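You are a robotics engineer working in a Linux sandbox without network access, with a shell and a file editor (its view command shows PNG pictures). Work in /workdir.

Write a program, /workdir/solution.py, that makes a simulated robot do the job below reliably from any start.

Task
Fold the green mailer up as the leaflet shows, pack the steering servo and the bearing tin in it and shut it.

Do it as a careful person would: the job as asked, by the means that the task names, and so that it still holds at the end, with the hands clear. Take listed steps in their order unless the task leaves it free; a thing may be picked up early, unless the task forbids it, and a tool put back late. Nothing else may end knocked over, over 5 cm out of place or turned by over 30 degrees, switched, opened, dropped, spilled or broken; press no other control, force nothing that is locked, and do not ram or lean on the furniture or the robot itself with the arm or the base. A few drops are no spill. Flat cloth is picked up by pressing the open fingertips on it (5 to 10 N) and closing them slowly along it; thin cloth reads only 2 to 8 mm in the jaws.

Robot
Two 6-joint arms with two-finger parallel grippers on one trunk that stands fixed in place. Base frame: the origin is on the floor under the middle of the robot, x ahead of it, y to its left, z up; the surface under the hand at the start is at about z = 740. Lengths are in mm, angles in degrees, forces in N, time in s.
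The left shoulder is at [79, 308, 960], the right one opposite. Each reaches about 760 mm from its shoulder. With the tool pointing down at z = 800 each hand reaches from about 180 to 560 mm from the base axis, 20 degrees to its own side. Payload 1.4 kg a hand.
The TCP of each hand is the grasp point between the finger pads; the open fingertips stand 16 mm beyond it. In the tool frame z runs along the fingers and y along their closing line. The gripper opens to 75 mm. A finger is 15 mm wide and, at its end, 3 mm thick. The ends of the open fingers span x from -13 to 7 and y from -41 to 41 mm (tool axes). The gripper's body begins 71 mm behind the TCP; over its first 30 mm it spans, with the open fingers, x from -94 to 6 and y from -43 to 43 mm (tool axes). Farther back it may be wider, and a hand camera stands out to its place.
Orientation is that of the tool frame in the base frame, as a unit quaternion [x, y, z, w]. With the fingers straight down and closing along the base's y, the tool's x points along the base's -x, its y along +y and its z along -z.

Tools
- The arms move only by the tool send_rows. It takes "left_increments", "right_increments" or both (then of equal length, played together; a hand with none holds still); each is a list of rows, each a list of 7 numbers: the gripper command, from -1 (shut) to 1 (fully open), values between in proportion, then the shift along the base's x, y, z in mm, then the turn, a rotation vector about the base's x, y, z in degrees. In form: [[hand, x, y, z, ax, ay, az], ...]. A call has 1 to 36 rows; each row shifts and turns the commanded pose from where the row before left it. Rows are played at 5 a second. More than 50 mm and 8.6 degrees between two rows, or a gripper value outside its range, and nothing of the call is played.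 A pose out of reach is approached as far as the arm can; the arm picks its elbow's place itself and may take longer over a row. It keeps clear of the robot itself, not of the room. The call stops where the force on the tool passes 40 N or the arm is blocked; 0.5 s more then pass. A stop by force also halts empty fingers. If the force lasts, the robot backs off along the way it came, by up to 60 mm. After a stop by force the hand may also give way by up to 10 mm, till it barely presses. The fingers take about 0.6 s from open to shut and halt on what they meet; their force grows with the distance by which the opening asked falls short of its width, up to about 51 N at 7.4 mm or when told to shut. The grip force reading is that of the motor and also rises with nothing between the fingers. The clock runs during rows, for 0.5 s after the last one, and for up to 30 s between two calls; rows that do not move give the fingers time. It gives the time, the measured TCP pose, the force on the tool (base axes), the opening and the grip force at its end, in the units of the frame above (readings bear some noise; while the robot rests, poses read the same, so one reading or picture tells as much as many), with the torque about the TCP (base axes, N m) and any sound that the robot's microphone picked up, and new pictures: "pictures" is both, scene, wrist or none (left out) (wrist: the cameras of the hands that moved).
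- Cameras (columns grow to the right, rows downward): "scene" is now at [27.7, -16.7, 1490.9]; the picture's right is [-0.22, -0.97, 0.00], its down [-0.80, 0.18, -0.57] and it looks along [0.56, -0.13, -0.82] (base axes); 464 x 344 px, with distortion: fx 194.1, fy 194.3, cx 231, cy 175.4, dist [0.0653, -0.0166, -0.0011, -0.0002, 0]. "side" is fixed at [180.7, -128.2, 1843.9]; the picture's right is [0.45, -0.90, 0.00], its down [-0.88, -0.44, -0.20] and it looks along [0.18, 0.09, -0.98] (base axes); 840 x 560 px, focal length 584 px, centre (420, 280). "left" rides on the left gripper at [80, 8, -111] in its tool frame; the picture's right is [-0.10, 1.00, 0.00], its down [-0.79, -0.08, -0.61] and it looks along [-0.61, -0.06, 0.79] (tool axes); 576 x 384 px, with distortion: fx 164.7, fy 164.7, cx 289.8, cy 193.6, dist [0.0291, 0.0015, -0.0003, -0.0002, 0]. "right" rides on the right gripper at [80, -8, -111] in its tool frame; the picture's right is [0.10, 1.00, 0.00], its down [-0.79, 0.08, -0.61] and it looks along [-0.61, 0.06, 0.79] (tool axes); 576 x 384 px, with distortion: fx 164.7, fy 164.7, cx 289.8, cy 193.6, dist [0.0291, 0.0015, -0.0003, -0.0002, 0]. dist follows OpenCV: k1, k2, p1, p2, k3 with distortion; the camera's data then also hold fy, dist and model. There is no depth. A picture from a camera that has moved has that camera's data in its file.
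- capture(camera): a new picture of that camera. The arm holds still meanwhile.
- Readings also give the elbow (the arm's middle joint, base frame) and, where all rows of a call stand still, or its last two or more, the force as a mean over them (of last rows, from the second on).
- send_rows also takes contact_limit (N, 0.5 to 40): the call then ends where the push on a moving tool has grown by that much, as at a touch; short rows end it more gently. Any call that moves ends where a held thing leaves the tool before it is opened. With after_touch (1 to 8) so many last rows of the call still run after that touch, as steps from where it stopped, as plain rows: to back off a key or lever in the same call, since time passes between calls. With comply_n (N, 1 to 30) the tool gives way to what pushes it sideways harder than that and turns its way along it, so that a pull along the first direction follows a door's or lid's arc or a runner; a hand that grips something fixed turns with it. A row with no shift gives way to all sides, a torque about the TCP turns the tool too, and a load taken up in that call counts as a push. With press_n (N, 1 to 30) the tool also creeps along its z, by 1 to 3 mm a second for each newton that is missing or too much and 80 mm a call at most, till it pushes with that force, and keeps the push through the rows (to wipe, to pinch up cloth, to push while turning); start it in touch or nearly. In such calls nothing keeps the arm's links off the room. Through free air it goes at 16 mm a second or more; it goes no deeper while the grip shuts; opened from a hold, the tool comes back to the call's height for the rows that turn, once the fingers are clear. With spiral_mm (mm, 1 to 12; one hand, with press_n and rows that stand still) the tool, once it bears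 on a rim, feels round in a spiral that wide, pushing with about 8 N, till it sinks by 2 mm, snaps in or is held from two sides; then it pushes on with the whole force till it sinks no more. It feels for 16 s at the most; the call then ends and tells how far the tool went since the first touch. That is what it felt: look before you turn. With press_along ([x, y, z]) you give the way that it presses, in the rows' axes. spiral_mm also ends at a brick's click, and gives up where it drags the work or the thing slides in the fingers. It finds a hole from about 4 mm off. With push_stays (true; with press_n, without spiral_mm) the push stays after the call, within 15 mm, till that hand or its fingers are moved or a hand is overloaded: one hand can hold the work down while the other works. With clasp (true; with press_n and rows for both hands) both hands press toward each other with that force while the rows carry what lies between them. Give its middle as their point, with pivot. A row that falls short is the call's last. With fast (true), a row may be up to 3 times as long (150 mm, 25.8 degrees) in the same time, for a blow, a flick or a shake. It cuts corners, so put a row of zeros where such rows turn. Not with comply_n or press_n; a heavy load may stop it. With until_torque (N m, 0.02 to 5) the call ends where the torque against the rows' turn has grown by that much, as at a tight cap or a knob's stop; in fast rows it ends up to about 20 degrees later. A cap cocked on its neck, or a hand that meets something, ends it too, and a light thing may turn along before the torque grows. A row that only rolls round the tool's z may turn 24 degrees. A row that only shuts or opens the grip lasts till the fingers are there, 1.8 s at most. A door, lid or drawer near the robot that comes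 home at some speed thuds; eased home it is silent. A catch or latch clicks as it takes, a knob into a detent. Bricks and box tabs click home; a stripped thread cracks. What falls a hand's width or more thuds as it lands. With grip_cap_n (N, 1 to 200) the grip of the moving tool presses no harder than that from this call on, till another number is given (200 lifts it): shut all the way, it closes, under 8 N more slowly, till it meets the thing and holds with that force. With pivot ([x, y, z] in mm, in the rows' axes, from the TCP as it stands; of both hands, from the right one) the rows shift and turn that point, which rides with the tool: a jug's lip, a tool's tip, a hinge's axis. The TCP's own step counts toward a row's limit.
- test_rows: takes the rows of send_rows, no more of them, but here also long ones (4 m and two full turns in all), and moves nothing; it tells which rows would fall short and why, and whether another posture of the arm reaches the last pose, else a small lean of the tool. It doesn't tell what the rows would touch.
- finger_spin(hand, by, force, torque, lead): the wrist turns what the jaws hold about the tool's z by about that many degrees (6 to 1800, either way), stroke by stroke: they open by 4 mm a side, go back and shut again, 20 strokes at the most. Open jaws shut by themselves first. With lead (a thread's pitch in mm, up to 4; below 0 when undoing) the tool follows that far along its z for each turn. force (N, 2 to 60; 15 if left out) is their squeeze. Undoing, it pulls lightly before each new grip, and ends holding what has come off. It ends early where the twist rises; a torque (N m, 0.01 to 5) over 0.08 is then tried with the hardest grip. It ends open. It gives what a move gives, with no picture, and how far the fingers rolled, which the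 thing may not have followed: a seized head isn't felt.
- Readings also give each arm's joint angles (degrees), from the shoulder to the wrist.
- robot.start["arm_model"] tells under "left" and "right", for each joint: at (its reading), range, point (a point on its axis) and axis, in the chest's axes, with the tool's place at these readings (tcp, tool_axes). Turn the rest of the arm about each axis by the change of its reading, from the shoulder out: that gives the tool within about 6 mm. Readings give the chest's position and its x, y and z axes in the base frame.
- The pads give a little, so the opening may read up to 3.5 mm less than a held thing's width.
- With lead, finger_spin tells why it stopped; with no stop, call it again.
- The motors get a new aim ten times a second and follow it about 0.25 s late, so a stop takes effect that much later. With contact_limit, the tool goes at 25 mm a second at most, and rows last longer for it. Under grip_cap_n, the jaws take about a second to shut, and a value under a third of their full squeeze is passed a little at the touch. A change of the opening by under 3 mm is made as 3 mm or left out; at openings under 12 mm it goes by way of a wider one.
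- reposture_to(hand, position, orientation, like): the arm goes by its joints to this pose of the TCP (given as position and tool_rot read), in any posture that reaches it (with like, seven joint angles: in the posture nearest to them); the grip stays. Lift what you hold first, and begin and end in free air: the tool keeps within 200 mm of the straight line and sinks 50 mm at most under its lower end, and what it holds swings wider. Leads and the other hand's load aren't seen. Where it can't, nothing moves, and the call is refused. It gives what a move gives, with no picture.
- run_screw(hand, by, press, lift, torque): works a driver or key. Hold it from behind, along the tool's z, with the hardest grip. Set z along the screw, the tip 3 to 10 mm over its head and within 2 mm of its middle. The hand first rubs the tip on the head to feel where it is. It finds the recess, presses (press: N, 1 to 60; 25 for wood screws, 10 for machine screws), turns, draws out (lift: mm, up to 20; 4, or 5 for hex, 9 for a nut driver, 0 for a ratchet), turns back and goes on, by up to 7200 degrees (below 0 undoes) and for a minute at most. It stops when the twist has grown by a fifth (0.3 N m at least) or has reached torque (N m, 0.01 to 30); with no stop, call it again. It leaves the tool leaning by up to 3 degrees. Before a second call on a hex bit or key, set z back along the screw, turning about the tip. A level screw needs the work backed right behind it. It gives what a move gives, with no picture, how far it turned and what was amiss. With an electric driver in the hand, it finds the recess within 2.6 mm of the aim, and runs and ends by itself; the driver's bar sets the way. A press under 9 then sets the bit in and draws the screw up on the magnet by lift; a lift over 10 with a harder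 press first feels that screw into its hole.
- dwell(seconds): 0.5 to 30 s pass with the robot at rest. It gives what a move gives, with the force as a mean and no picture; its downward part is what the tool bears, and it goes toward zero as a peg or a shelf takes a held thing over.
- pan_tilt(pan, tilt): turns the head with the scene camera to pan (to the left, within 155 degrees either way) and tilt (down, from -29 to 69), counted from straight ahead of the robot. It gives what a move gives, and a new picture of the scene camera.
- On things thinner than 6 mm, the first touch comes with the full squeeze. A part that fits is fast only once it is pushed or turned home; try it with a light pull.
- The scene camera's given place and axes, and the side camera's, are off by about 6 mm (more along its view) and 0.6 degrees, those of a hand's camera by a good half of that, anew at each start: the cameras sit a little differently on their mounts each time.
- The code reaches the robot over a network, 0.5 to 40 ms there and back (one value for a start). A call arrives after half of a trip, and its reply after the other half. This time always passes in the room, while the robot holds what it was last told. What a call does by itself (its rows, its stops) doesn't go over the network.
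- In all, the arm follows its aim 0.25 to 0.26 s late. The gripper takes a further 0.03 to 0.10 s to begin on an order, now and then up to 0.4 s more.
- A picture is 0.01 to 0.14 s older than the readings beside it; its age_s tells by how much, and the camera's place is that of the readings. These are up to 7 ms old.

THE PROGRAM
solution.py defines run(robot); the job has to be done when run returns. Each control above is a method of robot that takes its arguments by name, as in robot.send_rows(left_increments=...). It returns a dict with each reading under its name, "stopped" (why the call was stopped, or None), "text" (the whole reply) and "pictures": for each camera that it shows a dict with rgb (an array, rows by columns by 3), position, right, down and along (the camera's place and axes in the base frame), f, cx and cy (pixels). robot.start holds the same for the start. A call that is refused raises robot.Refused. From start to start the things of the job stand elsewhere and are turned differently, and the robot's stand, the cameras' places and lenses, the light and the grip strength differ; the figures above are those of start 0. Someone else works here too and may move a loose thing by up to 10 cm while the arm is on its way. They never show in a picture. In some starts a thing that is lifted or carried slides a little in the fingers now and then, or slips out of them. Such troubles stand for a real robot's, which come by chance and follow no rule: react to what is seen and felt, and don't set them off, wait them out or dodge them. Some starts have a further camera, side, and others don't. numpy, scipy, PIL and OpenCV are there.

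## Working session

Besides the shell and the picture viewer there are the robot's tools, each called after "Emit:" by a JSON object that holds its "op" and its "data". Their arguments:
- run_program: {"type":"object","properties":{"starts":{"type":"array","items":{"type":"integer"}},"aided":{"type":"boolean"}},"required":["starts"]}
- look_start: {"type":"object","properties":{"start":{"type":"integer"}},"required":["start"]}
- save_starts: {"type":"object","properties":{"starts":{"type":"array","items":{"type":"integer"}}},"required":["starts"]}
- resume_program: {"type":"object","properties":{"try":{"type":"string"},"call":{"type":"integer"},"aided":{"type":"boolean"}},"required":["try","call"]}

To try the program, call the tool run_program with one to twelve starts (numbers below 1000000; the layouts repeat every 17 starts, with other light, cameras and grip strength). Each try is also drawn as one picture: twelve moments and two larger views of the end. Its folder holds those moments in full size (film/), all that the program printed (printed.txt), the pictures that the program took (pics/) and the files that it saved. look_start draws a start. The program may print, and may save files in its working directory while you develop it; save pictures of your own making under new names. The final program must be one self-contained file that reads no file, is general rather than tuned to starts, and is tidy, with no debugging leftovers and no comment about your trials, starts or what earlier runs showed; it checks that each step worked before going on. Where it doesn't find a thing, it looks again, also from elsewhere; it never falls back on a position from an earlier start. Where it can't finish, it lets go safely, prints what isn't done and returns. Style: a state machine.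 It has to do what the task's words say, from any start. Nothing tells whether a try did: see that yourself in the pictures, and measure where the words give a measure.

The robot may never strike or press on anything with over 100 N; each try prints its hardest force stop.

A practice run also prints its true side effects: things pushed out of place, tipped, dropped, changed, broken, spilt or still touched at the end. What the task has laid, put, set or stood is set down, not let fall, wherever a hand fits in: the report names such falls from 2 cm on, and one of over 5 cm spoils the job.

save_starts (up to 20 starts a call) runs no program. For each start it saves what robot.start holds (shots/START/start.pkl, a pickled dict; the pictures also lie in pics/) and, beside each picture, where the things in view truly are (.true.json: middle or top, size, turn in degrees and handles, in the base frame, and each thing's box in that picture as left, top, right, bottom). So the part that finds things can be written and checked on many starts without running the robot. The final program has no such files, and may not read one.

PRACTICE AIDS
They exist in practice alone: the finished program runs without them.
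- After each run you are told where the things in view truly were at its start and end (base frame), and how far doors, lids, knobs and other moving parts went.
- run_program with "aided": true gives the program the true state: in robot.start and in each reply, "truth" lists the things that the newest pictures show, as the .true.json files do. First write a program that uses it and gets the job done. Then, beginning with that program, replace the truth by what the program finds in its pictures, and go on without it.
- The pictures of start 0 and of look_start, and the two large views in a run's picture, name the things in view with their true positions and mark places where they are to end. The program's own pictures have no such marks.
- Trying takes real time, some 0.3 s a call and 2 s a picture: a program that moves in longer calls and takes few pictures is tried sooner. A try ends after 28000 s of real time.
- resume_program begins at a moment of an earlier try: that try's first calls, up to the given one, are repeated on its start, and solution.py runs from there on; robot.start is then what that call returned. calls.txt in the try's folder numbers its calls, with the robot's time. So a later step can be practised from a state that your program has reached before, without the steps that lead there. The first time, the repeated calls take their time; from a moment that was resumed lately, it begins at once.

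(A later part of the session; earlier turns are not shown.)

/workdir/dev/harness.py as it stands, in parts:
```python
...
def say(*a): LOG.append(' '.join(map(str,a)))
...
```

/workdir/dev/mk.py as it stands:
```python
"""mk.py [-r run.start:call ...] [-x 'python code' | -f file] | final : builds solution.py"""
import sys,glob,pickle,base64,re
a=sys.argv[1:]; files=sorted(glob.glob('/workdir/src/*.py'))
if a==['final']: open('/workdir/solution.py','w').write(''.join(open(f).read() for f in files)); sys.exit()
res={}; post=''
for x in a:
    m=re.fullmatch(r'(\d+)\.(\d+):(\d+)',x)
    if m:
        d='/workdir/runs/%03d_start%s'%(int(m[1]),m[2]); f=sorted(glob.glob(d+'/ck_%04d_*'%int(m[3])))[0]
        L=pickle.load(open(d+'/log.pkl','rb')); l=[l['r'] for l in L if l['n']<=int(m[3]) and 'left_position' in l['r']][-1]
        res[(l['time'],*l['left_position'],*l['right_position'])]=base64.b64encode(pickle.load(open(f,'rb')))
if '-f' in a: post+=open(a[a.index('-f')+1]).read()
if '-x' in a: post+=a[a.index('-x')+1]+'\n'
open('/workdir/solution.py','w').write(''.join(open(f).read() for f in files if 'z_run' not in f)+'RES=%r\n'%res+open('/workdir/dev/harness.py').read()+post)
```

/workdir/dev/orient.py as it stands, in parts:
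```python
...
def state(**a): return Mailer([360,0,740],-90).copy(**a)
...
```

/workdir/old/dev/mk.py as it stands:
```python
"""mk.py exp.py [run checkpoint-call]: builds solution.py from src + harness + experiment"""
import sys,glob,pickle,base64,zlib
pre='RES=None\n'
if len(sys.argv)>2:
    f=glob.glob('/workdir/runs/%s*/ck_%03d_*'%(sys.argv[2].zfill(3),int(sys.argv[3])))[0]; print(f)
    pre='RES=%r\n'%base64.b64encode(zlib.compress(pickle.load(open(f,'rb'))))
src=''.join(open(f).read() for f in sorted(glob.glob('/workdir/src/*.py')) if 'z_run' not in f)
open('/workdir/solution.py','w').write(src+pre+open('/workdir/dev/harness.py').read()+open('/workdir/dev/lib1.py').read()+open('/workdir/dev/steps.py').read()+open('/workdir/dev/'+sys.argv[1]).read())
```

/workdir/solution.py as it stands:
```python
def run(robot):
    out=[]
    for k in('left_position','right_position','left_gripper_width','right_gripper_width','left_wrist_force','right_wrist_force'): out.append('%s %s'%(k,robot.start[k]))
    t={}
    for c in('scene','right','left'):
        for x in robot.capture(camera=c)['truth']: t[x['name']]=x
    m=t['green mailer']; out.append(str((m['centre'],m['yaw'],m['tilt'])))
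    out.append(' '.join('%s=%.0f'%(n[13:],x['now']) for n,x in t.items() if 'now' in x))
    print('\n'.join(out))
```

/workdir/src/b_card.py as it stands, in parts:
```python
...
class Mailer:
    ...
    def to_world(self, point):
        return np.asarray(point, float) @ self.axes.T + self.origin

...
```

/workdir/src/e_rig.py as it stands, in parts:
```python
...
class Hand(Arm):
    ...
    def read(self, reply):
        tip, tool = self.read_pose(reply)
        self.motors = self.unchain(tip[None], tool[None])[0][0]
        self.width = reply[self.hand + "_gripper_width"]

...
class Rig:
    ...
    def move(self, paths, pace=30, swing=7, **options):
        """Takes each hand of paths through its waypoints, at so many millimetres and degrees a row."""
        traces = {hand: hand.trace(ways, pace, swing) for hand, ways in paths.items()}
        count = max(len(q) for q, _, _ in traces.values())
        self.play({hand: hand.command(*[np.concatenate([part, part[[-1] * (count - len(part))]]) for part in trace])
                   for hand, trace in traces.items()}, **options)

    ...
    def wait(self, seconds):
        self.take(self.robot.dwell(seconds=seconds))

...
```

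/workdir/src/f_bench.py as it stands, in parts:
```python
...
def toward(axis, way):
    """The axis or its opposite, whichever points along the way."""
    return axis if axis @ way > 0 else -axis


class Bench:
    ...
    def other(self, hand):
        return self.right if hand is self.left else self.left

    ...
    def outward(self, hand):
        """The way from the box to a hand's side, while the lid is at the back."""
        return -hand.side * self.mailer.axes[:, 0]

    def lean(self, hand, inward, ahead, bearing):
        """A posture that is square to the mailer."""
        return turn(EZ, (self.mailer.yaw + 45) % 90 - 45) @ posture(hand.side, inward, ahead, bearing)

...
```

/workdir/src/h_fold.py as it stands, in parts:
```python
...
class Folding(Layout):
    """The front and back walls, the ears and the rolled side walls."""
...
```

```bash
cd /workdir; cut -c1-250 runs/135_*/log.txt | tail -90
```

```text
      353 roll_side:8  R(78,-8,30) e(-3,1,8) r(0,1,1) F(2,-3,7) w34 tR=47 iR=98 beR=91 (397,3) -88 t0
      355 click_side:8  R(88,-6,29) e(1,2,7) r(1,0,0) F(-0,1,2) w9 back=74 tR=53 iR=124 (398,3) -88 t0
      357 click_side:12  R(80,-3,16) e(-8,5,4) r(1,2,1) F(0,-3,22) w23 tR=49 iR=114 beR=89 (398,3) -88 t0
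      359 click_side:16  R(82,-6,21) e(-4,2,-3) r(0,2,0) F(-1,1,-6) w24 front=90 back=77 (397,3) -88 t5
      361 click_side:17  R(83,-7,21) e(-5,2,-1) r(0,1,0) F(-0,0,-1) w24 (397,3) -89 t5
      363 click_side:12  R(81,-9,6) e(-7,-1,-6) r(-0,2,1) F(-1,1,15) w22 front=85 tR=51 (396,2) -89 t0
      365 click_side:16  R(90,-13,15) e(3,-5,-9) r(-1,-0,0) F(-1,2,-8) w16 front=92 back=79 iR=120 oL=2 (394,-2) -90 t7
      367 click_side:17  R(92,-13,15) e(5,-4,-7) r(-1,-1,-0) F(-2,2,-3) w12 tR=54 iR=122 (394,-2) -90 t7
      369 click_side:12  R(92,-15,6) e(5,-7,-6) r(-1,0,-0) F(-0,-2,23) w9 tR=59 iR=120 (394,-2) -90 t4
      371 click_side:16  R(90,-13,18) e(4,-5,-6) r(-2,-0,0) F(1,-0,-4) w15 front=89 tR=53 (394,-2) -89 t4
      373 click_side:17  R(93,-12,18) e(5,-4,-4) r(-1,-1,-0) F(-1,1,-1) w9 tR=58 (395,-1) -89 t4
      375 click_side:12  R(90,-10,15) e(3,-2,3) r(-0,0,0) F(1,-2,18) w9 back=81 tR=60 (395,-1) -89 t1
      377 click_side:16  R(90,-11,19) e(4,-3,-5) r(-1,0,0) F(0,0,-5) w15 front=88 tR=55 iR=118 (395,-1) -89 t2
      379 click_side:17  R(92,-11,20) e(5,-3,-2) r(-1,-1,-0) F(-0,-0,-0) w9 front=86 tR=59 iR=120 (396,-1) -89 t0
      381 click_side:12  R(91,-11,6) e(4,-3,-6) r(-0,0,-0) F(-1,-0,22) w9 tR=61 (396,-1) -89 t0
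      383 click_side:16  R(90,-12,18) e(3,-4,-6) r(-1,-0,0) F(1,0,-4) w15 front=88 tR=54 iR=118 (396,-1) -89 t2
      385 click_side:17  R(92,-12,18) e(5,-4,-4) r(-1,-1,0) F(1,1,0) w9 tR=59 iR=121 (396,-1) -89 t2
      387 click_side:20  R(87,-9,23) e(-1,-1,-1) r(-0,1,1) F(-1,1,-3) w35 front=86 oR=89 tR=49 iR=107 (396,-1) -89 t0
      389 click_side:23  R(202,-13,106) e(5,10,2) r(2,-1,-2) F(1,-4,-0) w35 oR=52 tR=32 iR=72 feR=86 (396,-1) -89 t0
     (392,-4) -89 e(0,-1) 0.1  tR=32(+49) iR=72(+13) beR=83(+11)
394 make_side left
      410 make_side:9  R(40,-54,56) e(-7,1,16) r(0,2,0) F(3,-2,24) w2 back=84 oL=19 (398,-9) -90 t0
     (395,-11) -89 e(1,-1) 0.5  tR=32(+49) iR=72(+8) beR=84(+16)
      416 right_back:9  L(-106,50,114) e(-3,2,-2) r(0,0,0) F(-2,6,-0) w0 front=88 lid=9 beR=87 wL=3 (399,-8) -90 t2
      418 right_back:11  L(-196,81,115) e(-3,2,2) r(0,-0,1) F(2,-6,1) w0 front=86 beR=84 wL=2 (399,-8) -90 t0
      421 roll_side:5  L(-235,-8,22) e(-2,-0,2) r(0,-0,-0) F(-1,1,2) w0 (399,-8) -90 t0
      423 roll_side:6  L(-198,-9,19) e(-3,-1,-1) r(-0,-0,-0) F(-2,3,-2) w0 (399,-8) -90 t0
      425 roll_side:8  L(-120,-8,90) e(0,1,4) r(0,-0,-0) F(-2,1,1) w65 oL=86 tL=6 iL=5 feL=89 beL=89 (399,-8) -90 t0
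      427 roll_side:8  L(-74,-9,57) e(1,-3,0) r(-1,-1,-0) F(-2,-3,4) w71 oL=90 tL=64 iL=13 (399,-8) -90 t0
      429 roll_side:8  L(-73,-11,41) e(1,-5,-3) r(-1,-0,-1) F(-2,-3,2) w60 tL=79 iL=34 (399,-7) -90 t0
      431 roll_side:8  L(-78,-8,27) e(3,-0,5) r(0,-1,-0) F(-2,-2,3) w36 tL=89 iL=57 (400,-7) -90 t0
      433 click_side:8  L(-89,-7,27) e(-2,1,5) r(0,0,-0) F(2,2,0) w8 tL=69 iL=111 (400,-8) -90 t0
    434 heard click, click
      435 click_side:12  L(-87,-7,7) e(-0,1,-5) r(0,0,-1) F(1,0,15) w9 back=87 tL=85 iL=96 (400,-8) -90 t0
      437 click_side:20  L(-89,-10,22) e(-2,-2,-2) r(-0,0,-1) F(-1,0,-3) w35 (400,-7) -90 t1
      439 click_side:23  L(-203,-21,101) e(-6,2,-3) r(1,1,2) F(-1,-4,-0) w35 lid=8 (400,-7) -90 t1
     (389,-12) -91 e(-0,-0) -0.7  oR=41(-1) tR=31(+50) iR=71(-7)
444 shift 
     (401,-1) -91 e(1,2) 0.1  front=90(-1) tR=31(+50) iR=71(-21)
463 make_side right
      474 make_side:9  L(-49,-57,39) e(-2,-2,-2) r(-0,0,0) F(-3,-2,8) w2 tL=83 (404,0) -89 t4
     (397,-1) -89 e(-2,1) -0.5 TILT4 tR=31(+50) iR=71(-52)
      480 roll_again:5  R(64,-14,46) e(2,-3,-1) r(-0,-1,0) F(7,-4,3) w72 oR=90 feR=90 beR=90 (404,-1) -89 t3
      482 roll_again:6  R(71,-12,36) e(1,-5,-3) r(-0,-0,1) F(4,-2,0) w46 tR=40 iR=89 (404,0) -89 t4
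      484 roll_again:7  R(79,-10,26) e(2,-2,3) r(0,-0,0) F(0,0,3) w27 tR=48 iR=109 (404,0) -89 t3
      486 click_side:8  R(88,-9,25) e(1,-1,3) r(0,-0,0) F(-3,3,-0) w8 tR=58 iR=122 (405,0) -89 t3
      488 click_side:12  R(86,-8,7) e(-2,0,-5) r(1,0,1) F(-1,1,15) w9 front=86 tR=64 iR=115 (405,-1) -89 t0
      490 click_side:16  R(86,-12,22) e(-1,-3,-2) r(-0,1,1) F(1,0,-4) w15 tR=54 iR=118 (405,-1) -89 t2
      492 click_side:17  R(89,-12,22) e(2,-3,-0) r(-1,-0,1) F(-1,-1,1) w9 tR=59 iR=120 (405,-1) -89 t2
      494 click_side:12  R(85,-11,6) e(-2,-3,-6) r(-0,1,1) F(-0,2,17) w9 tR=64 iR=116 (405,-1) -89 t0
      496 click_side:16  R(86,-12,20) e(-0,-4,-4) r(-1,0,1) F(0,-0,-5) w15 tR=56 (405,-1) -89 t2
      498 click_side:17  R(89,-11,21) e(2,-3,-1) r(-1,-0,1) F(-2,1,1) w9 tR=60 iR=120 (405,-1) -89 t2
      500 click_side:12  R(87,-13,5) e(-0,-4,-7) r(-1,1,1) F(-1,1,19) w9 tR=69 iR=111 (405,-1) -89 t0
      502 click_side:16  R(86,-12,21) e(-0,-4,-3) r(-1,0,1) F(0,0,-4) w15 tR=58 iR=114 (405,-1) -89 t2
      504 click_side:17  R(89,-12,22) e(2,-3,-0) r(-1,-0,1) F(-1,2,1) w8 iR=120 (405,-1) -89 t2
      506 click_side:12  R(86,-10,20) e(-1,-2,8) r(0,1,1) F(1,-3,22) w8 tR=60 (405,-1) -89 t1
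      508 click_side:16  R(87,-11,22) e(0,-2,-2) r(-1,0,1) F(1,0,-4) w15 tR=58 iR=115 (405,-1) -89 t2
      510 click_side:17  R(89,-11,22) e(2,-2,0) r(-1,-0,1) F(-1,2,1) w9 tR=60 iR=120 (405,-1) -89 t2
      512 click_side:12  R(87,-10,9) e(-0,-2,-3) r(0,0,1) F(0,-0,22) w9 tR=63 iR=117 (405,-1) -89 t0
      514 click_side:16  R(86,-11,23) e(0,-3,-1) r(-1,0,1) F(-1,1,-4) w15 tR=57 iR=115 (405,-2) -89 t2
      516 click_side:17  R(90,-11,23) e(2,-2,1) r(-1,-0,1) F(-2,1,0) w8 tR=59 iR=120 (405,-2) -89 t2
      518 click_side:20  R(87,-10,25) e(0,-1,1) r(-0,0,1) F(-2,3,-2) w35 oR=88 tR=54 iR=106 (405,-2) -89 t2
      520 click_side:23  R(202,-16,106) e(5,8,2) r(2,-1,-2) F(1,-4,0) w35 front=88 tR=37 iR=72 (405,-2) -88 t3
     (401,-3) -89 e(0,1) 0.1  oR=52(-3) tR=37(+44) iR=72(+28) feR=86(+3) beR=85(-1)
525 make_side right
      535 make_side:9  L(-49,-57,40) e(-2,-1,-0) r(-0,0,0) F(-2,-0,9) w2 (406,-1) -87 t3
     (400,-0) -87 e(-2,2) -0.6 TILT3 tR=37(+44) iR=72(+28)
      541 roll_again:5  R(65,-14,48) e(3,-3,1) r(0,-0,0) F(7,-5,4) w73 oR=90 feR=90 beR=90 (406,-1) -87 t3
      543 roll_again:6  R(72,-12,36) e(2,-5,-3) r(-1,-1,1) F(4,-3,0) w46 tR=44 iR=86 (406,0) -87 t4
      545 roll_again:7  R(80,-10,25) e(3,-2,3) r(0,-1,0) F(2,-2,3) w27 tR=52 iR=105 (406,0) -87 t3
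      547 click_side:8  R(90,-9,24) e(2,-1,2) r(0,-1,0) F(-3,2,0) w8 tR=59 iR=121 (406,0) -87 t3
      549 click_side:12  R(87,-8,8) e(-0,0,-4) r(1,0,1) F(-1,-1,15) w9 front=86 tR=71 iR=109 (406,-1) -87 t0
      551 click_side:16  R(87,-12,20) e(1,-4,-4) r(-1,-0,1) F(1,-0,-4) w15 front=88 tR=60 iR=113 (406,-1) -87 t2
      553 click_side:17  R(90,-13,20) e(2,-4,-2) r(-1,-1,1) F(-1,1,1) w9 iR=118 (406,-1) -87 t3
      555 click_side:12  R(87,-12,5) e(-0,-3,-6) r(-0,0,1) F(-2,0,18) w9 front=86 tR=72 iR=108 (407,-1) -87 t0
      557 click_side:16  R(87,-12,20) e(0,-4,-4) r(-1,0,1) F(1,0,-5) w15 front=88 tR=61 iR=112 (406,-1) -87 t2
      559 click_side:17  R(90,-12,20) e(3,-3,-2) r(-1,-0,1) F(-1,1,0) w9 tR=63 iR=117 (407,-1) -87 t3
      561 click_side:12  R(88,-13,4) e(1,-5,-8) r(-0,0,1) F(-1,0,20) w9 front=86 tR=75 iR=105 (407,-1) -87 t0
      563 click_side:16  R(87,-12,21) e(1,-4,-3) r(-1,0,1) F(1,-0,-1) w15 front=88 tR=63 iR=110 (407,-1) -87 t3
      565 click_side:17  R(90,-12,21) e(3,-4,-1) r(-1,-0,1) F(0,0,1) w9 tR=64 iR=116 (407,-1) -87 t3
      567 click_side:12  R(88,-9,18) e(0,-1,6) r(-0,0,0) F(2,-3,21) w9 front=86 (407,-1) -87 t0
      569 click_side:16  R(88,-11,21) e(1,-3,-3) r(-1,-0,1) F(0,0,-4) w15 front=87 tR=62 iR=111 (407,-2) -87 t2
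      571 click_side:17  R(91,-11,21) e(3,-3,-1) r(-1,-1,0) F(-0,-1,1) w9 tR=64 iR=116 (407,-2) -87 t2
      573 click_side:12  R(89,-11,7) e(1,-3,-5) r(-0,0,1) F(-0,-0,20) w9 front=86 tR=76 iR=104 (407,-2) -87 t0
      575 click_side:16  R(88,-9,22) e(1,-1,-2) r(-0,0,1) F(2,1,0) w15 front=87 tR=65 iR=108 (407,-2) -87 t2
      577 click_side:17  R(90,-9,22) e(3,-1,0) r(-0,-1,0) F(1,0,1) w9 iR=114 (407,-2) -87 t2
      579 click_side:20  R(86,-8,24) e(-1,0,0) r(-0,0,1) F(-1,0,-2) w35 oR=88 tR=58 iR=100 (407,-2) -87 t2
      581 click_side:23  R(202,-13,105) e(5,10,1) r(2,-1,-2) F(2,-4,0) w35 oR=52 tR=43 iR=72 (407,-2) -87 t3
     (401,-5) -87 e(1,-1) 0.1  tR=43(+38) iR=72(+11) feR=86(+3) beR=85(+1)
586 END make_side
```

```bash
cd /workdir
cat > tmp/x.py <<'E'
TRACE=('click_side',)
STOP=lambda job: job.state[0]!='make_side'
def click_side(self, hand):
    m = self.mailer; out=self.outward(hand); holder=self.other(hand)
    def astride(width, height, opening, push=0, rows=2, lean=0, side=0):
        return Way(m.to_world([-hand.side * (92.2 - width / 2), -8, height]), self.lean(hand, lean, 30, 0), opening, -push * EZ+side*out, rows)
    self.rig.heard = ""
    self.rig.move({hand:[astride(28, 22, 28), astride(20, 22, 20), astride(10, 22, 0), Way(rows=5)]}, grip_cap_n=FULL_GRIP)
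    for grip,side in ((9,8), (12,14)):
        self.go(hand, astride(10, 22, 0, 10,side=side), astride(10, 12, 0, min(2 * grip, 21), rows=6,side=side), Way(rows=2), grip_cap_n=grip)
        say(self.rig.heard)
        if self.rig.heard.count("click") >= 2: return
        self.rig.move({hand:[astride(10, 16, 0), Way(opening=19, rows=1), Way(rows=4), astride(12, 24, 19)]})
        self.rig.move({hand:[astride(10, 22, 0), Way(rows=6)]})
    def iron(lean,opening,back,up=0,push=RELAXED,rows=None):
        tool=self.lean(hand,lean,20,0); across=toward(tool[:,1],out)
        corner=m.to_world([-hand.side*86,-8,63+up])
        return Way(corner+tool[:,2]*back+across*opening/2,tool,opening,push,rows)
    self.go(hand,iron(5,16,15,rows=3),iron(20,22,5),iron(35,26,0),iron(52,30,-2,2),Way(rows=2),grip_cap_n=FULL_GRIP)
    self.go(hand,iron(52,30,-2,0,-10*EZ-4*out,3),Way(rows=2))
    self.go(hand,iron(52,30,-2,-3,-22*EZ-10*out,5),Way(rows=2))
    self.rig.wait(20)
    self.go(hand,Way(rows=2))
    self.go(hand,iron(52,30,-2,2,rows=4),iron(35,28,0),iron(20,26,5),iron(5,24,20))
    self.go(hand,astride(20, 22, 20), astride(10, 22, 0), Way(rows=5))
    for grip in (8,9,12):
        self.go(hand, astride(10, 22, 0, 10), astride(10, 12, 0, min(2 * grip, 20), rows=6), Way(rows=2), grip_cap_n=grip)
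        if self.rig.heard.count("click") >= 2: return
        self.rig.move({hand:[astride(10, 16, 0), Way(opening=15, rows=1), Way(rows=4), astride(12, 24, 15)]})
        self.rig.move({hand:[astride(10, 22, 0), Way(rows=6)]})
Folding.click_side=click_side
E
python3 dev/mk.py 135.6001:463 -f tmp/x.py; grep -n "def posture" -A12 src/*.py; grep -n "class Way" -A14 src/*.py
```

```text
src/a_base.py:78:def posture(side, inward, ahead, bearing):
src/a_base.py-79-    """Tool axes for the left (side 1) or right (side -1) hand.
src/a_base.py-80-
src/a_base.py-81-    The fingers lean inward and ahead from straight down; the camera bears from the robot's side outward."""
src/a_base.py-82-    z = unit([np.tan(np.radians(ahead)), -side * np.tan(np.radians(inward)), -1])
src/a_base.py-83-    x = turn(EZ, -side * bearing) @ -EX
src/a_base.py-84-    return frame(z, x - (x @ z) / (1 - z[2]) * (z - EZ))
src/a_base.py-85-
src/a_base.py-86-
src/e_rig.py:12:class Way(NamedTuple):
src/e_rig.py-13-    """A waypoint of TIP. What is left out stays as it was; push is the force, or load, that the hand is to exert."""
src/e_rig.py-14-    tip: object = None
src/e_rig.py-15-    tool: object = None
src/e_rig.py-16-    opening: object = None
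src/e_rig.py-17-    push: object = None
src/e_rig.py-18-    rows: object = None
src/e_rig.py-19-
src/e_rig.py-20-
src/e_rig.py-21-class Hand(Arm):
src/e_rig.py-22-    """An arm with what it was last told. Commands lead the aim by the joints' friction and by the push."""
src/e_rig.py-23-
src/e_rig.py-24-    def __init__(self, hand, start):
src/e_rig.py-25-        super().__init__(hand, start)
src/e_rig.py-26-        self.side, self.mark = (1, "L") if hand == "left" else (-1, "R")
```

Emit:
{"op": "resume_program", "data": {"try": "135_start6001", "call": 463, "aided": true}}

```text
start 6001: the program ran to its end; ended at 943 s after 21 calls; force stops 0; side effects: px mailer front is still touched; px mailer right side is still touched; px mailer right inner is still touched; picture: runs/138_start6001/film.png
truly, at the start (base frame, mm): green mailer middle [383.0, -140.0, 741.0], turned -120.0 degrees; steering servo middle [473.0, 240.0, 750.0], turned -125.0 degrees; green mailer inside top [386.0, -142.0, 743.0], turned -120.0 degrees; bearing tin middle [466.0, -376.0, 748.0], turned -86.0 degrees; green mailer right outer wall middle [323.0, -244.0, 741.0], turned to -0.0 degrees (shut 90.0, open 0.0); green mailer right wall top middle [306.0, -273.0, 741.0], turned to 0.0 degrees (shut 90.0, open 0.0); green mailer right inner wall middle [290.0, -301.0, 741.0], turned to 0.0 degrees (shut 90.0, open 0.0); green mailer right front ear middle [256.0, -195.0, 741.0], turned to -0.0 degrees (shut 90.0, open 0.0); green mailer right back ear middle [399.0, -277.0, 741.0], turned to 0.0 degrees (shut 90.0, open 0.0); green mailer front wall middle [310.0, -98.0, 741.0], turned to 0.0 degrees (shut 90.0, open 0.0); green mailer back wall middle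 [455.0, -182.0, 741.0], turned to -0.0 degrees (shut 90.0, open 0.0); green mailer right lid wing middle [476.0, -310.0, 741.0], turned to 0.0 degrees (shut 90.0, open 0.0); green mailer lid middle [526.0, -222.0, 741.0], turned to -0.0 degrees (shut 90.0, open 0.0); green mailer left outer wall middle [443.0, -35.0, 741.0], turned to -0.0 degrees (shut 90.0, open 0.0); green mailer left front ear middle [367.0, -3.0, 741.0], turned to -0.0 degrees (shut 90.0, open 0.0); green mailer left back ear middle [509.0, -84.0, 741.0], turned to 0.0 degrees (shut 90.0, open 0.0)
truly, at the end (base frame, mm): green mailer middle [406.0, -1.0, 741.0], turned -89.0 degrees; steering servo middle [406.0, 438.0, 750.0], turned -178.0 degrees; green mailer inside top [410.0, -1.0, 743.0], turned -89.0 degrees; bearing tin middle [408.0, -433.0, 748.0], turned -146.0 degrees; green mailer right front ear middle [375.0, -89.0, 771.0], turned to 89.8 degrees (shut 90.0, open 0.0); green mailer right inner wall middle [407.0, -86.0, 775.0], turned to 118.1 degrees (shut 90.0, open 0.0); green mailer right outer wall middle [407.0, -92.0, 771.0], turned to 90.3 degrees (shut 90.0, open 0.0); green mailer right wall top middle [407.0, -89.0, 802.0], turned to 61.6 degrees (shut 90.0, open 0.0); green mailer right back ear middle [438.0, -88.0, 770.0], turned to 89.8 degrees (shut 90.0, open 0.0); green mailer left wall top middle [404.0, 86.0, 801.0], turned to 83.0 degrees (shut 90.0, open 0.0); green mailer front wall middle [350.0, -2.0, 771.0], turned to 86.5 degrees (shut 90.0, open 0.0); green mailer left inner wall middle [404.0, 83.0, 772.0], turned to 96.3 degrees (shut 90.0, open 0.0); green mailer left outer wall middle [404.0, 90.0, 771.0], turned to 89.5 degrees (shut 90.0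, open 0.0); green mailer right lid wing middle [458.0, -102.0, 853.0], turned to 0.1 degrees (shut 90.0, open 0.0); green mailer back wall middle [460.0, -1.0, 771.0], turned to 88.4 degrees (shut 90.0, open 0.0); green mailer left lid wing middle [455.0, 100.0, 853.0], turned to 1.3 degrees (shut 90.0, open 0.0)
truly, parts that move: green mailer right outer wall turns from 90 (shut) to 0 (open) degrees: -0 at the start, -0 to 90.5 on the way, 90.3 at the end; green mailer right wall top turns from 90 (shut) to 0 (open) degrees: 0 at the start, 0 to 65.1 on the way, 61.6 at the end; green mailer right inner wall turns from 90 (shut) to 0 (open) degrees: 0 at the start, 0 to 122.1 on the way, 118.1 at the end; green mailer right front ear turns from 90 (shut) to 0 (open) degrees: -0 at the start, -0 to 90 on the way, 89.8 at the end; green mailer right back ear turns from 90 (shut) to 0 (open) degrees: 0 at the start, 0 to 90 on the way, 89.8 at the end; green mailer front wall turns from 90 (shut) to 0 (open) degrees: 0 at the start, 0 to 89.9 on the way, 86.5 at the end; green mailer back wall turns from 90 (shut) to 0 (open) degrees: -0 at the start, -0 to 88.4 on the way, 88.4 at the end; green mailer right lid wing turns from 90 (shut) to 0 (open) degrees: 0 at the start, 0 to 0.1 on the way, 0.1 at the end
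484 END recover
```

```bash
cd /workdir; cut -c1-330 runs/138_*/log.txt
```

```text
463 make_side right
     (399,1) -90 e(-2,3) -0.8 TILT5 tR=31(+50) iR=71(-60)
      480 click_side:7  R(87,-9,8) e(0,-1,-4) r(-0,1,1) F(-9,-0,18) w9 front=86 oR=90 tR=65 iR=115 feR=90 beR=90 (406,0) -89 t0

  !! 484 make_side: row 1 (row 1: the arm would meet the robot's body; short by 16.0 mm and 3.0 degrees)
484 END recover
```

```bash
cd /workdir; sed -i 's/for grip,side in ((9,8), (12,14)):/for grip,side in ():/' tmp/x.py; python3 dev/mk.py 135.6001:463 -f tmp/x.py
```

```text
(no output)
```

Emit:
{"op": "resume_program", "data": {"try": "135_start6001", "call": 463, "aided": true}}

```text
start 6001: the program ran to its end; ended at 992 s after 42 calls; force stops 0; side effects: px mailer right side is still touched; px mailer right inner is still touched; picture: runs/139_start6001/film.png
truly, at the start (base frame, mm): green mailer middle [383.0, -140.0, 741.0], turned -120.0 degrees; steering servo middle [473.0, 240.0, 750.0], turned -125.0 degrees; green mailer inside top [386.0, -142.0, 743.0], turned -120.0 degrees; bearing tin middle [466.0, -376.0, 748.0], turned -86.0 degrees; green mailer right outer wall middle [323.0, -244.0, 741.0], turned to -0.0 degrees (shut 90.0, open 0.0); green mailer right wall top middle [306.0, -273.0, 741.0], turned to 0.0 degrees (shut 90.0, open 0.0); green mailer right inner wall middle [290.0, -301.0, 741.0], turned to 0.0 degrees (shut 90.0, open 0.0); green mailer right front ear middle [256.0, -195.0, 741.0], turned to -0.0 degrees (shut 90.0, open 0.0); green mailer right back ear middle [399.0, -277.0, 741.0], turned to 0.0 degrees (shut 90.0, open 0.0); green mailer front wall middle [310.0, -98.0, 741.0], turned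 to 0.0 degrees (shut 90.0, open 0.0); green mailer back wall middle [455.0, -182.0, 741.0], turned to -0.0 degrees (shut 90.0, open 0.0); green mailer right lid wing middle [476.0, -310.0, 741.0], turned to 0.0 degrees (shut 90.0, open 0.0); green mailer lid middle [526.0, -222.0, 741.0], turned to -0.0 degrees (shut 90.0, open 0.0); green mailer left outer wall middle [443.0, -35.0, 741.0], turned to -0.0 degrees (shut 90.0, open 0.0); green mailer left front ear middle [367.0, -3.0, 741.0], turned to -0.0 degrees (shut 90.0, open 0.0); green mailer left back ear middle [509.0, -84.0, 741.0], turned to 0.0 degrees (shut 90.0, open 0.0)
truly, at the end (base frame, mm): green mailer middle [409.0, -1.0, 744.0], turned -89.0 degrees; steering servo middle [406.0, 438.0, 750.0], turned -178.0 degrees; green mailer inside top [413.0, -1.0, 746.0], turned -89.0 degrees; bearing tin middle [408.0, -433.0, 748.0], turned -146.0 degrees; green mailer right front ear middle [378.0, -89.0, 772.0], turned to 89.9 degrees (shut 90.0, open 0.0); green mailer right inner wall middle [409.0, -86.0, 778.0], turned to 119.7 degrees (shut 90.0, open 0.0); green mailer right outer wall middle [409.0, -92.0, 774.0], turned to 90.4 degrees (shut 90.0, open 0.0); green mailer right wall top middle [407.0, -89.0, 805.0], turned to 59.9 degrees (shut 90.0, open 0.0); green mailer right back ear middle [440.0, -88.0, 775.0], turned to 89.9 degrees (shut 90.0, open 0.0); green mailer left wall top middle [404.0, 86.0, 804.0], turned to 82.9 degrees (shut 90.0, open 0.0); green mailer left inner wall middle [406.0, 83.0, 775.0], turned to 96.3 degrees (shut 90.0, open 0.0); green mailer left outer wall middle [406.0, 90.0, 774.0], turned to 89.5 degrees (shut 90.0, open 0.0); green mailer front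 wall middle [352.0, -2.0, 771.0], turned to 87.7 degrees (shut 90.0, open 0.0); green mailer left lid wing middle [453.0, 101.0, 858.0], turned to 1.3 degrees (shut 90.0, open 0.0); green mailer right lid wing middle [458.0, -101.0, 859.0], turned to -0.9 degrees (shut 90.0, open 0.0); green mailer back wall middle [462.0, 0.0, 777.0], turned to 88.1 degrees (shut 90.0, open 0.0)
truly, parts that move: green mailer right outer wall turns from 90 (shut) to 0 (open) degrees: -0 at the start, -0 to 90.5 on the way, 90.4 at the end; green mailer right wall top turns from 90 (shut) to 0 (open) degrees: 0 at the start, 0 to 69 on the way, 59.9 at the end; green mailer right inner wall turns from 90 (shut) to 0 (open) degrees: 0 at the start, 0 to 122 on the way, 119.7 at the end; green mailer right front ear turns from 90 (shut) to 0 (open) degrees: -0 at the start, -0 to 101.7 on the way, 89.9 at the end; green mailer right back ear turns from 90 (shut) to 0 (open) degrees: 0 at the start, 0 to 90 on the way, 89.9 at the end; green mailer front wall turns from 90 (shut) to 0 (open) degrees: 0 at the start, 0 to 89.9 on the way, 87.7 at the end; green mailer back wall turns from 90 (shut) to 0 (open) degrees: -0 at the start, -0 to 88.3 on the way, 88.1 at the end; green mailer right lid wing turns from 90 (shut) to 0 (open) degrees: 0 at the start, -1.5 to 0.1 on the way, -0.9 at the end
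505 END inspect
```

```bash
cd /workdir; cut -c1-330 runs/139_*/log.txt
```

```text
463 make_side right
     (399,1) -90 e(-1,2) -1.1 TILT5 oR=41(-5) tR=31(+50) iR=71(-58)
      481 click_side:16  R(102,-6,53) e(5,0,-2) r(-0,-1,-1) F(1,-0,2) w28 front=87 oR=67 tR=29 iR=90 beR=87 wR=-2 (406,-1) -89 t2
      483 click_side:17  R(99,-6,53) e(2,1,0) r(0,0,0) F(3,1,10) w28 oR=70 tR=32 iR=87 feR=93 (406,-1) -89 t2
      485 click_side:18  R(93,-6,51) e(-4,1,2) r(1,2,1) F(6,1,20) w30 oR=74 feR=102 (406,-1) -89 t1
      488 click_side:20  R(92,-7,50) e(-5,-0,1) r(1,2,1) F(4,2,18) w30 tR=30 iR=90 feR=95 (405,0) -89 t1
      490 click_side:21  R(87,2,52) e(-9,4,9) r(1,2,1) F(1,-3,2) w24 lid=4 oR=84 tR=38 iR=97 feR=89 beR=89 (408,2) -87 t0
      492 click_side:22  R(88,-1,38) e(1,7,16) r(1,-0,2) F(-0,1,8) w8 oR=90 tR=57 iR=122 (410,1) -87 t1
      494 click_side:24  R(86,-3,8) e(-1,6,-4) r(1,0,1) F(-1,3,13) w9 tR=68 iR=112 (410,1) -88 t0
      498 click_side:24  R(88,-9,6) e(0,-0,-6) r(-0,0,1) F(-1,1,16) w9 tR=62 iR=118 (408,-1) -89 t0
      502 click_side:24  R(90,-10,5) e(2,-2,-7) r(-0,0,1) F(-1,-0,18) w9 tR=69 iR=111 (408,-2) -89 t0
505 END inspect
```

```bash
cd /workdir; python3 - <<'E'
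s=open('tmp/x.py').read()
a=s.index("    def iron("); b=s.index("    self.go(hand,astride(20, 22, 20), astride(10, 22, 0), Way(rows=5))")
s=s[:a]+'''    def iron(lean,slack,push=RELAXED,rows=None,up=0):
        tool=self.lean(hand,lean,20,0); across=toward(tool[:,1],out)
        corner,heel=m.to_world([-hand.side*85,-8,63+up]),m.to_world([-hand.side*92,-8,28+up])
        opening=(heel-corner)@across+slack
        return Way(heel-across*opening/2,tool,opening,push,rows)
    self.go(hand,iron(5,6,rows=3),iron(20,6),iron(35,5),iron(55,4,-3*out),Way(rows=2),grip_cap_n=FULL_GRIP)
    self.go(hand,iron(55,0,-10*EZ-5*out,3),Way(rows=2))
    self.go(hand,iron(55,0,-22*EZ-8*out,5,-3),Way(rows=2))
    self.go(hand,iron(55,-6,-22*EZ-8*out,5,-3),Way(rows=2))
    self.rig.wait(20)
    self.go(hand,Way(rows=2))
    self.go(hand,iron(55,4,rows=4),iron(35,5),iron(20,6),iron(5,8))
'''+s[b:]
open('tmp/x.py','w').write(s)
E
python3 dev/mk.py 135.6001:463 -f tmp/x.py
```

```text
(no output)
```

Emit:
{"op": "resume_program", "data": {"try": "135_start6001", "call": 463, "aided": true}}

```text
start 6001: the program ran to its end; ended at 993 s after 44 calls; force stops 0; side effects: px mailer right side is still touched; px mailer right inner is still touched; picture: runs/140_start6001/film.png
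truly, at the start (base frame, mm): green mailer middle [383.0, -140.0, 741.0], turned -120.0 degrees; steering servo middle [473.0, 240.0, 750.0], turned -125.0 degrees; green mailer inside top [386.0, -142.0, 743.0], turned -120.0 degrees; bearing tin middle [466.0, -376.0, 748.0], turned -86.0 degrees; green mailer right outer wall middle [323.0, -244.0, 741.0], turned to -0.0 degrees (shut 90.0, open 0.0); green mailer right wall top middle [306.0, -273.0, 741.0], turned to 0.0 degrees (shut 90.0, open 0.0); green mailer right inner wall middle [290.0, -301.0, 741.0], turned to 0.0 degrees (shut 90.0, open 0.0); green mailer right front ear middle [256.0, -195.0, 741.0], turned to -0.0 degrees (shut 90.0, open 0.0); green mailer right back ear middle [399.0, -277.0, 741.0], turned to 0.0 degrees (shut 90.0, open 0.0); green mailer front wall middle [310.0, -98.0, 741.0], turned to 0.0 degrees (shut 90.0, open 0.0); green mailer back wall middle [455.0, -182.0, 741.0], turned to -0.0 degrees (shut 90.0, open 0.0); green mailer right lid wing middle [476.0, -310.0, 741.0], turned to 0.0 degrees (shut 90.0, open 0.0); green mailer lid middle [526.0, -222.0, 741.0], turned to -0.0 degrees (shut 90.0, open 0.0); green mailer left outer wall middle [443.0, -35.0, 741.0], turned to -0.0 degrees (shut 90.0, open 0.0); green mailer left front ear middle [367.0, -3.0, 741.0], turned to -0.0 degrees (shut 90.0, open 0.0); green mailer left back ear middle [509.0, -84.0, 741.0], turned to 0.0 degrees (shut 90.0, open 0.0)
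truly, at the end (base frame, mm): green mailer middle [406.0, 0.0, 743.0], turned -89.0 degrees; steering servo middle [406.0, 438.0, 750.0], turned -178.0 degrees; green mailer inside top [410.0, 0.0, 744.0], turned -89.0 degrees; bearing tin middle [408.0, -433.0, 748.0], turned -146.0 degrees; green mailer right front ear middle [376.0, -89.0, 771.0], turned to 89.9 degrees (shut 90.0, open 0.0); green mailer right inner wall middle [408.0, -85.0, 776.0], turned to 120.1 degrees (shut 90.0, open 0.0); green mailer right outer wall middle [408.0, -91.0, 773.0], turned to 90.4 degrees (shut 90.0, open 0.0); green mailer right wall top middle [407.0, -88.0, 804.0], turned to 59.4 degrees (shut 90.0, open 0.0); green mailer right back ear middle [439.0, -87.0, 772.0], turned to 89.9 degrees (shut 90.0, open 0.0); green mailer left wall top middle [403.0, 87.0, 802.0], turned to 83.0 degrees (shut 90.0, open 0.0); green mailer left inner wall middle [403.0, 83.0, 774.0], turned to 96.3 degrees (shut 90.0, open 0.0); green mailer left outer wall middle [403.0, 91.0, 773.0], turned to 89.5 degrees (shut 90.0, open 0.0); green mailer front wall middle [350.0, -2.0, 771.0], turned to 87.6 degrees (shut 90.0, open 0.0); green mailer left lid wing middle [453.0, 102.0, 856.0], turned to 1.3 degrees (shut 90.0, open 0.0); green mailer right lid wing middle [459.0, -100.0, 856.0], turned to -1.4 degrees (shut 90.0, open 0.0); green mailer back wall middle [460.0, 1.0, 774.0], turned to 88.4 degrees (shut 90.0, open 0.0)
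truly, parts that move: green mailer right outer wall turns from 90 (shut) to 0 (open) degrees: -0 at the start, -0 to 90.5 on the way, 90.4 at the end; green mailer right wall top turns from 90 (shut) to 0 (open) degrees: 0 at the start, 0 to 60.5 on the way, 59.4 at the end; green mailer right inner wall turns from 90 (shut) to 0 (open) degrees: 0 at the start, 0 to 122.6 on the way, 120.1 at the end; green mailer right front ear turns from 90 (shut) to 0 (open) degrees: -0 at the start, -0 to 90 on the way, 89.9 at the end; green mailer right back ear turns from 90 (shut) to 0 (open) degrees: 0 at the start, 0 to 90 on the way, 89.9 at the end; green mailer front wall turns from 90 (shut) to 0 (open) degrees: 0 at the start, 0 to 89.9 on the way, 87.6 at the end; green mailer back wall turns from 90 (shut) to 0 (open) degrees: -0 at the start, -0 to 88.4 on the way, 88.4 at the end; green mailer right lid wing turns from 90 (shut) to 0 (open) degrees: 0 at the start, -5 to 0.1 on the way, -1.4 at the end
507 END inspect
```

```bash
cd /workdir; cut -c1-330 runs/140_*/log.txt
```

```text
463 make_side right
     (400,0) -90 e(-2,2) -1.0 TILT5 tR=31(+50) iR=71(-55)
      481 click_side:17  R(85,-12,40) e(3,-2,-3) r(-1,-1,-0) F(3,-1,2) w36 front=87 oR=83 tR=38 iR=93 feR=89 beR=89 wR=-5 (407,0) -89 t1
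      483 click_side:18  R(83,-12,40) e(1,-2,-1) r(-1,-1,0) F(4,-1,13) w34 iR=99 (407,0) -88 t1
      485 click_side:19  R(82,-11,39) e(-1,-1,2) r(-1,0,0) F(7,1,25) w35 tR=36 (407,1) -88 t1
      487 click_side:20  R(82,-10,39) e(-2,-1,4) r(-1,1,0) F(5,0,26) w34 (407,1) -88 t0
      490 click_side:22  R(81,-10,39) e(-3,-1,4) r(-1,1,0) F(4,0,25) w34 wR=-3 (406,2) -88 t0
      492 click_side:23  R(84,-9,32) e(1,-1,4) r(-0,1,1) F(3,-3,2) w17 lid=5 oR=90 tR=41 iR=123 wR=-2 (406,2) -88 t0
      494 click_side:24  R(88,-9,28) e(1,-1,6) r(-1,-0,2) F(-3,3,2) w8 tR=57 (406,2) -88 t1
      496 click_side:26  R(86,-8,7) e(-1,-0,-5) r(0,1,2) F(-3,-1,15) w9 tR=60 iR=119 (406,1) -88 t0
      500 click_side:26  R(87,-12,6) e(0,-3,-6) r(-1,0,1) F(-2,2,16) w9 (406,0) -88 t0
      504 click_side:26  R(89,-11,14) e(2,-3,2) r(-0,-0,1) F(1,-4,27) w8 (406,0) -88 t0
507 END inspect
```

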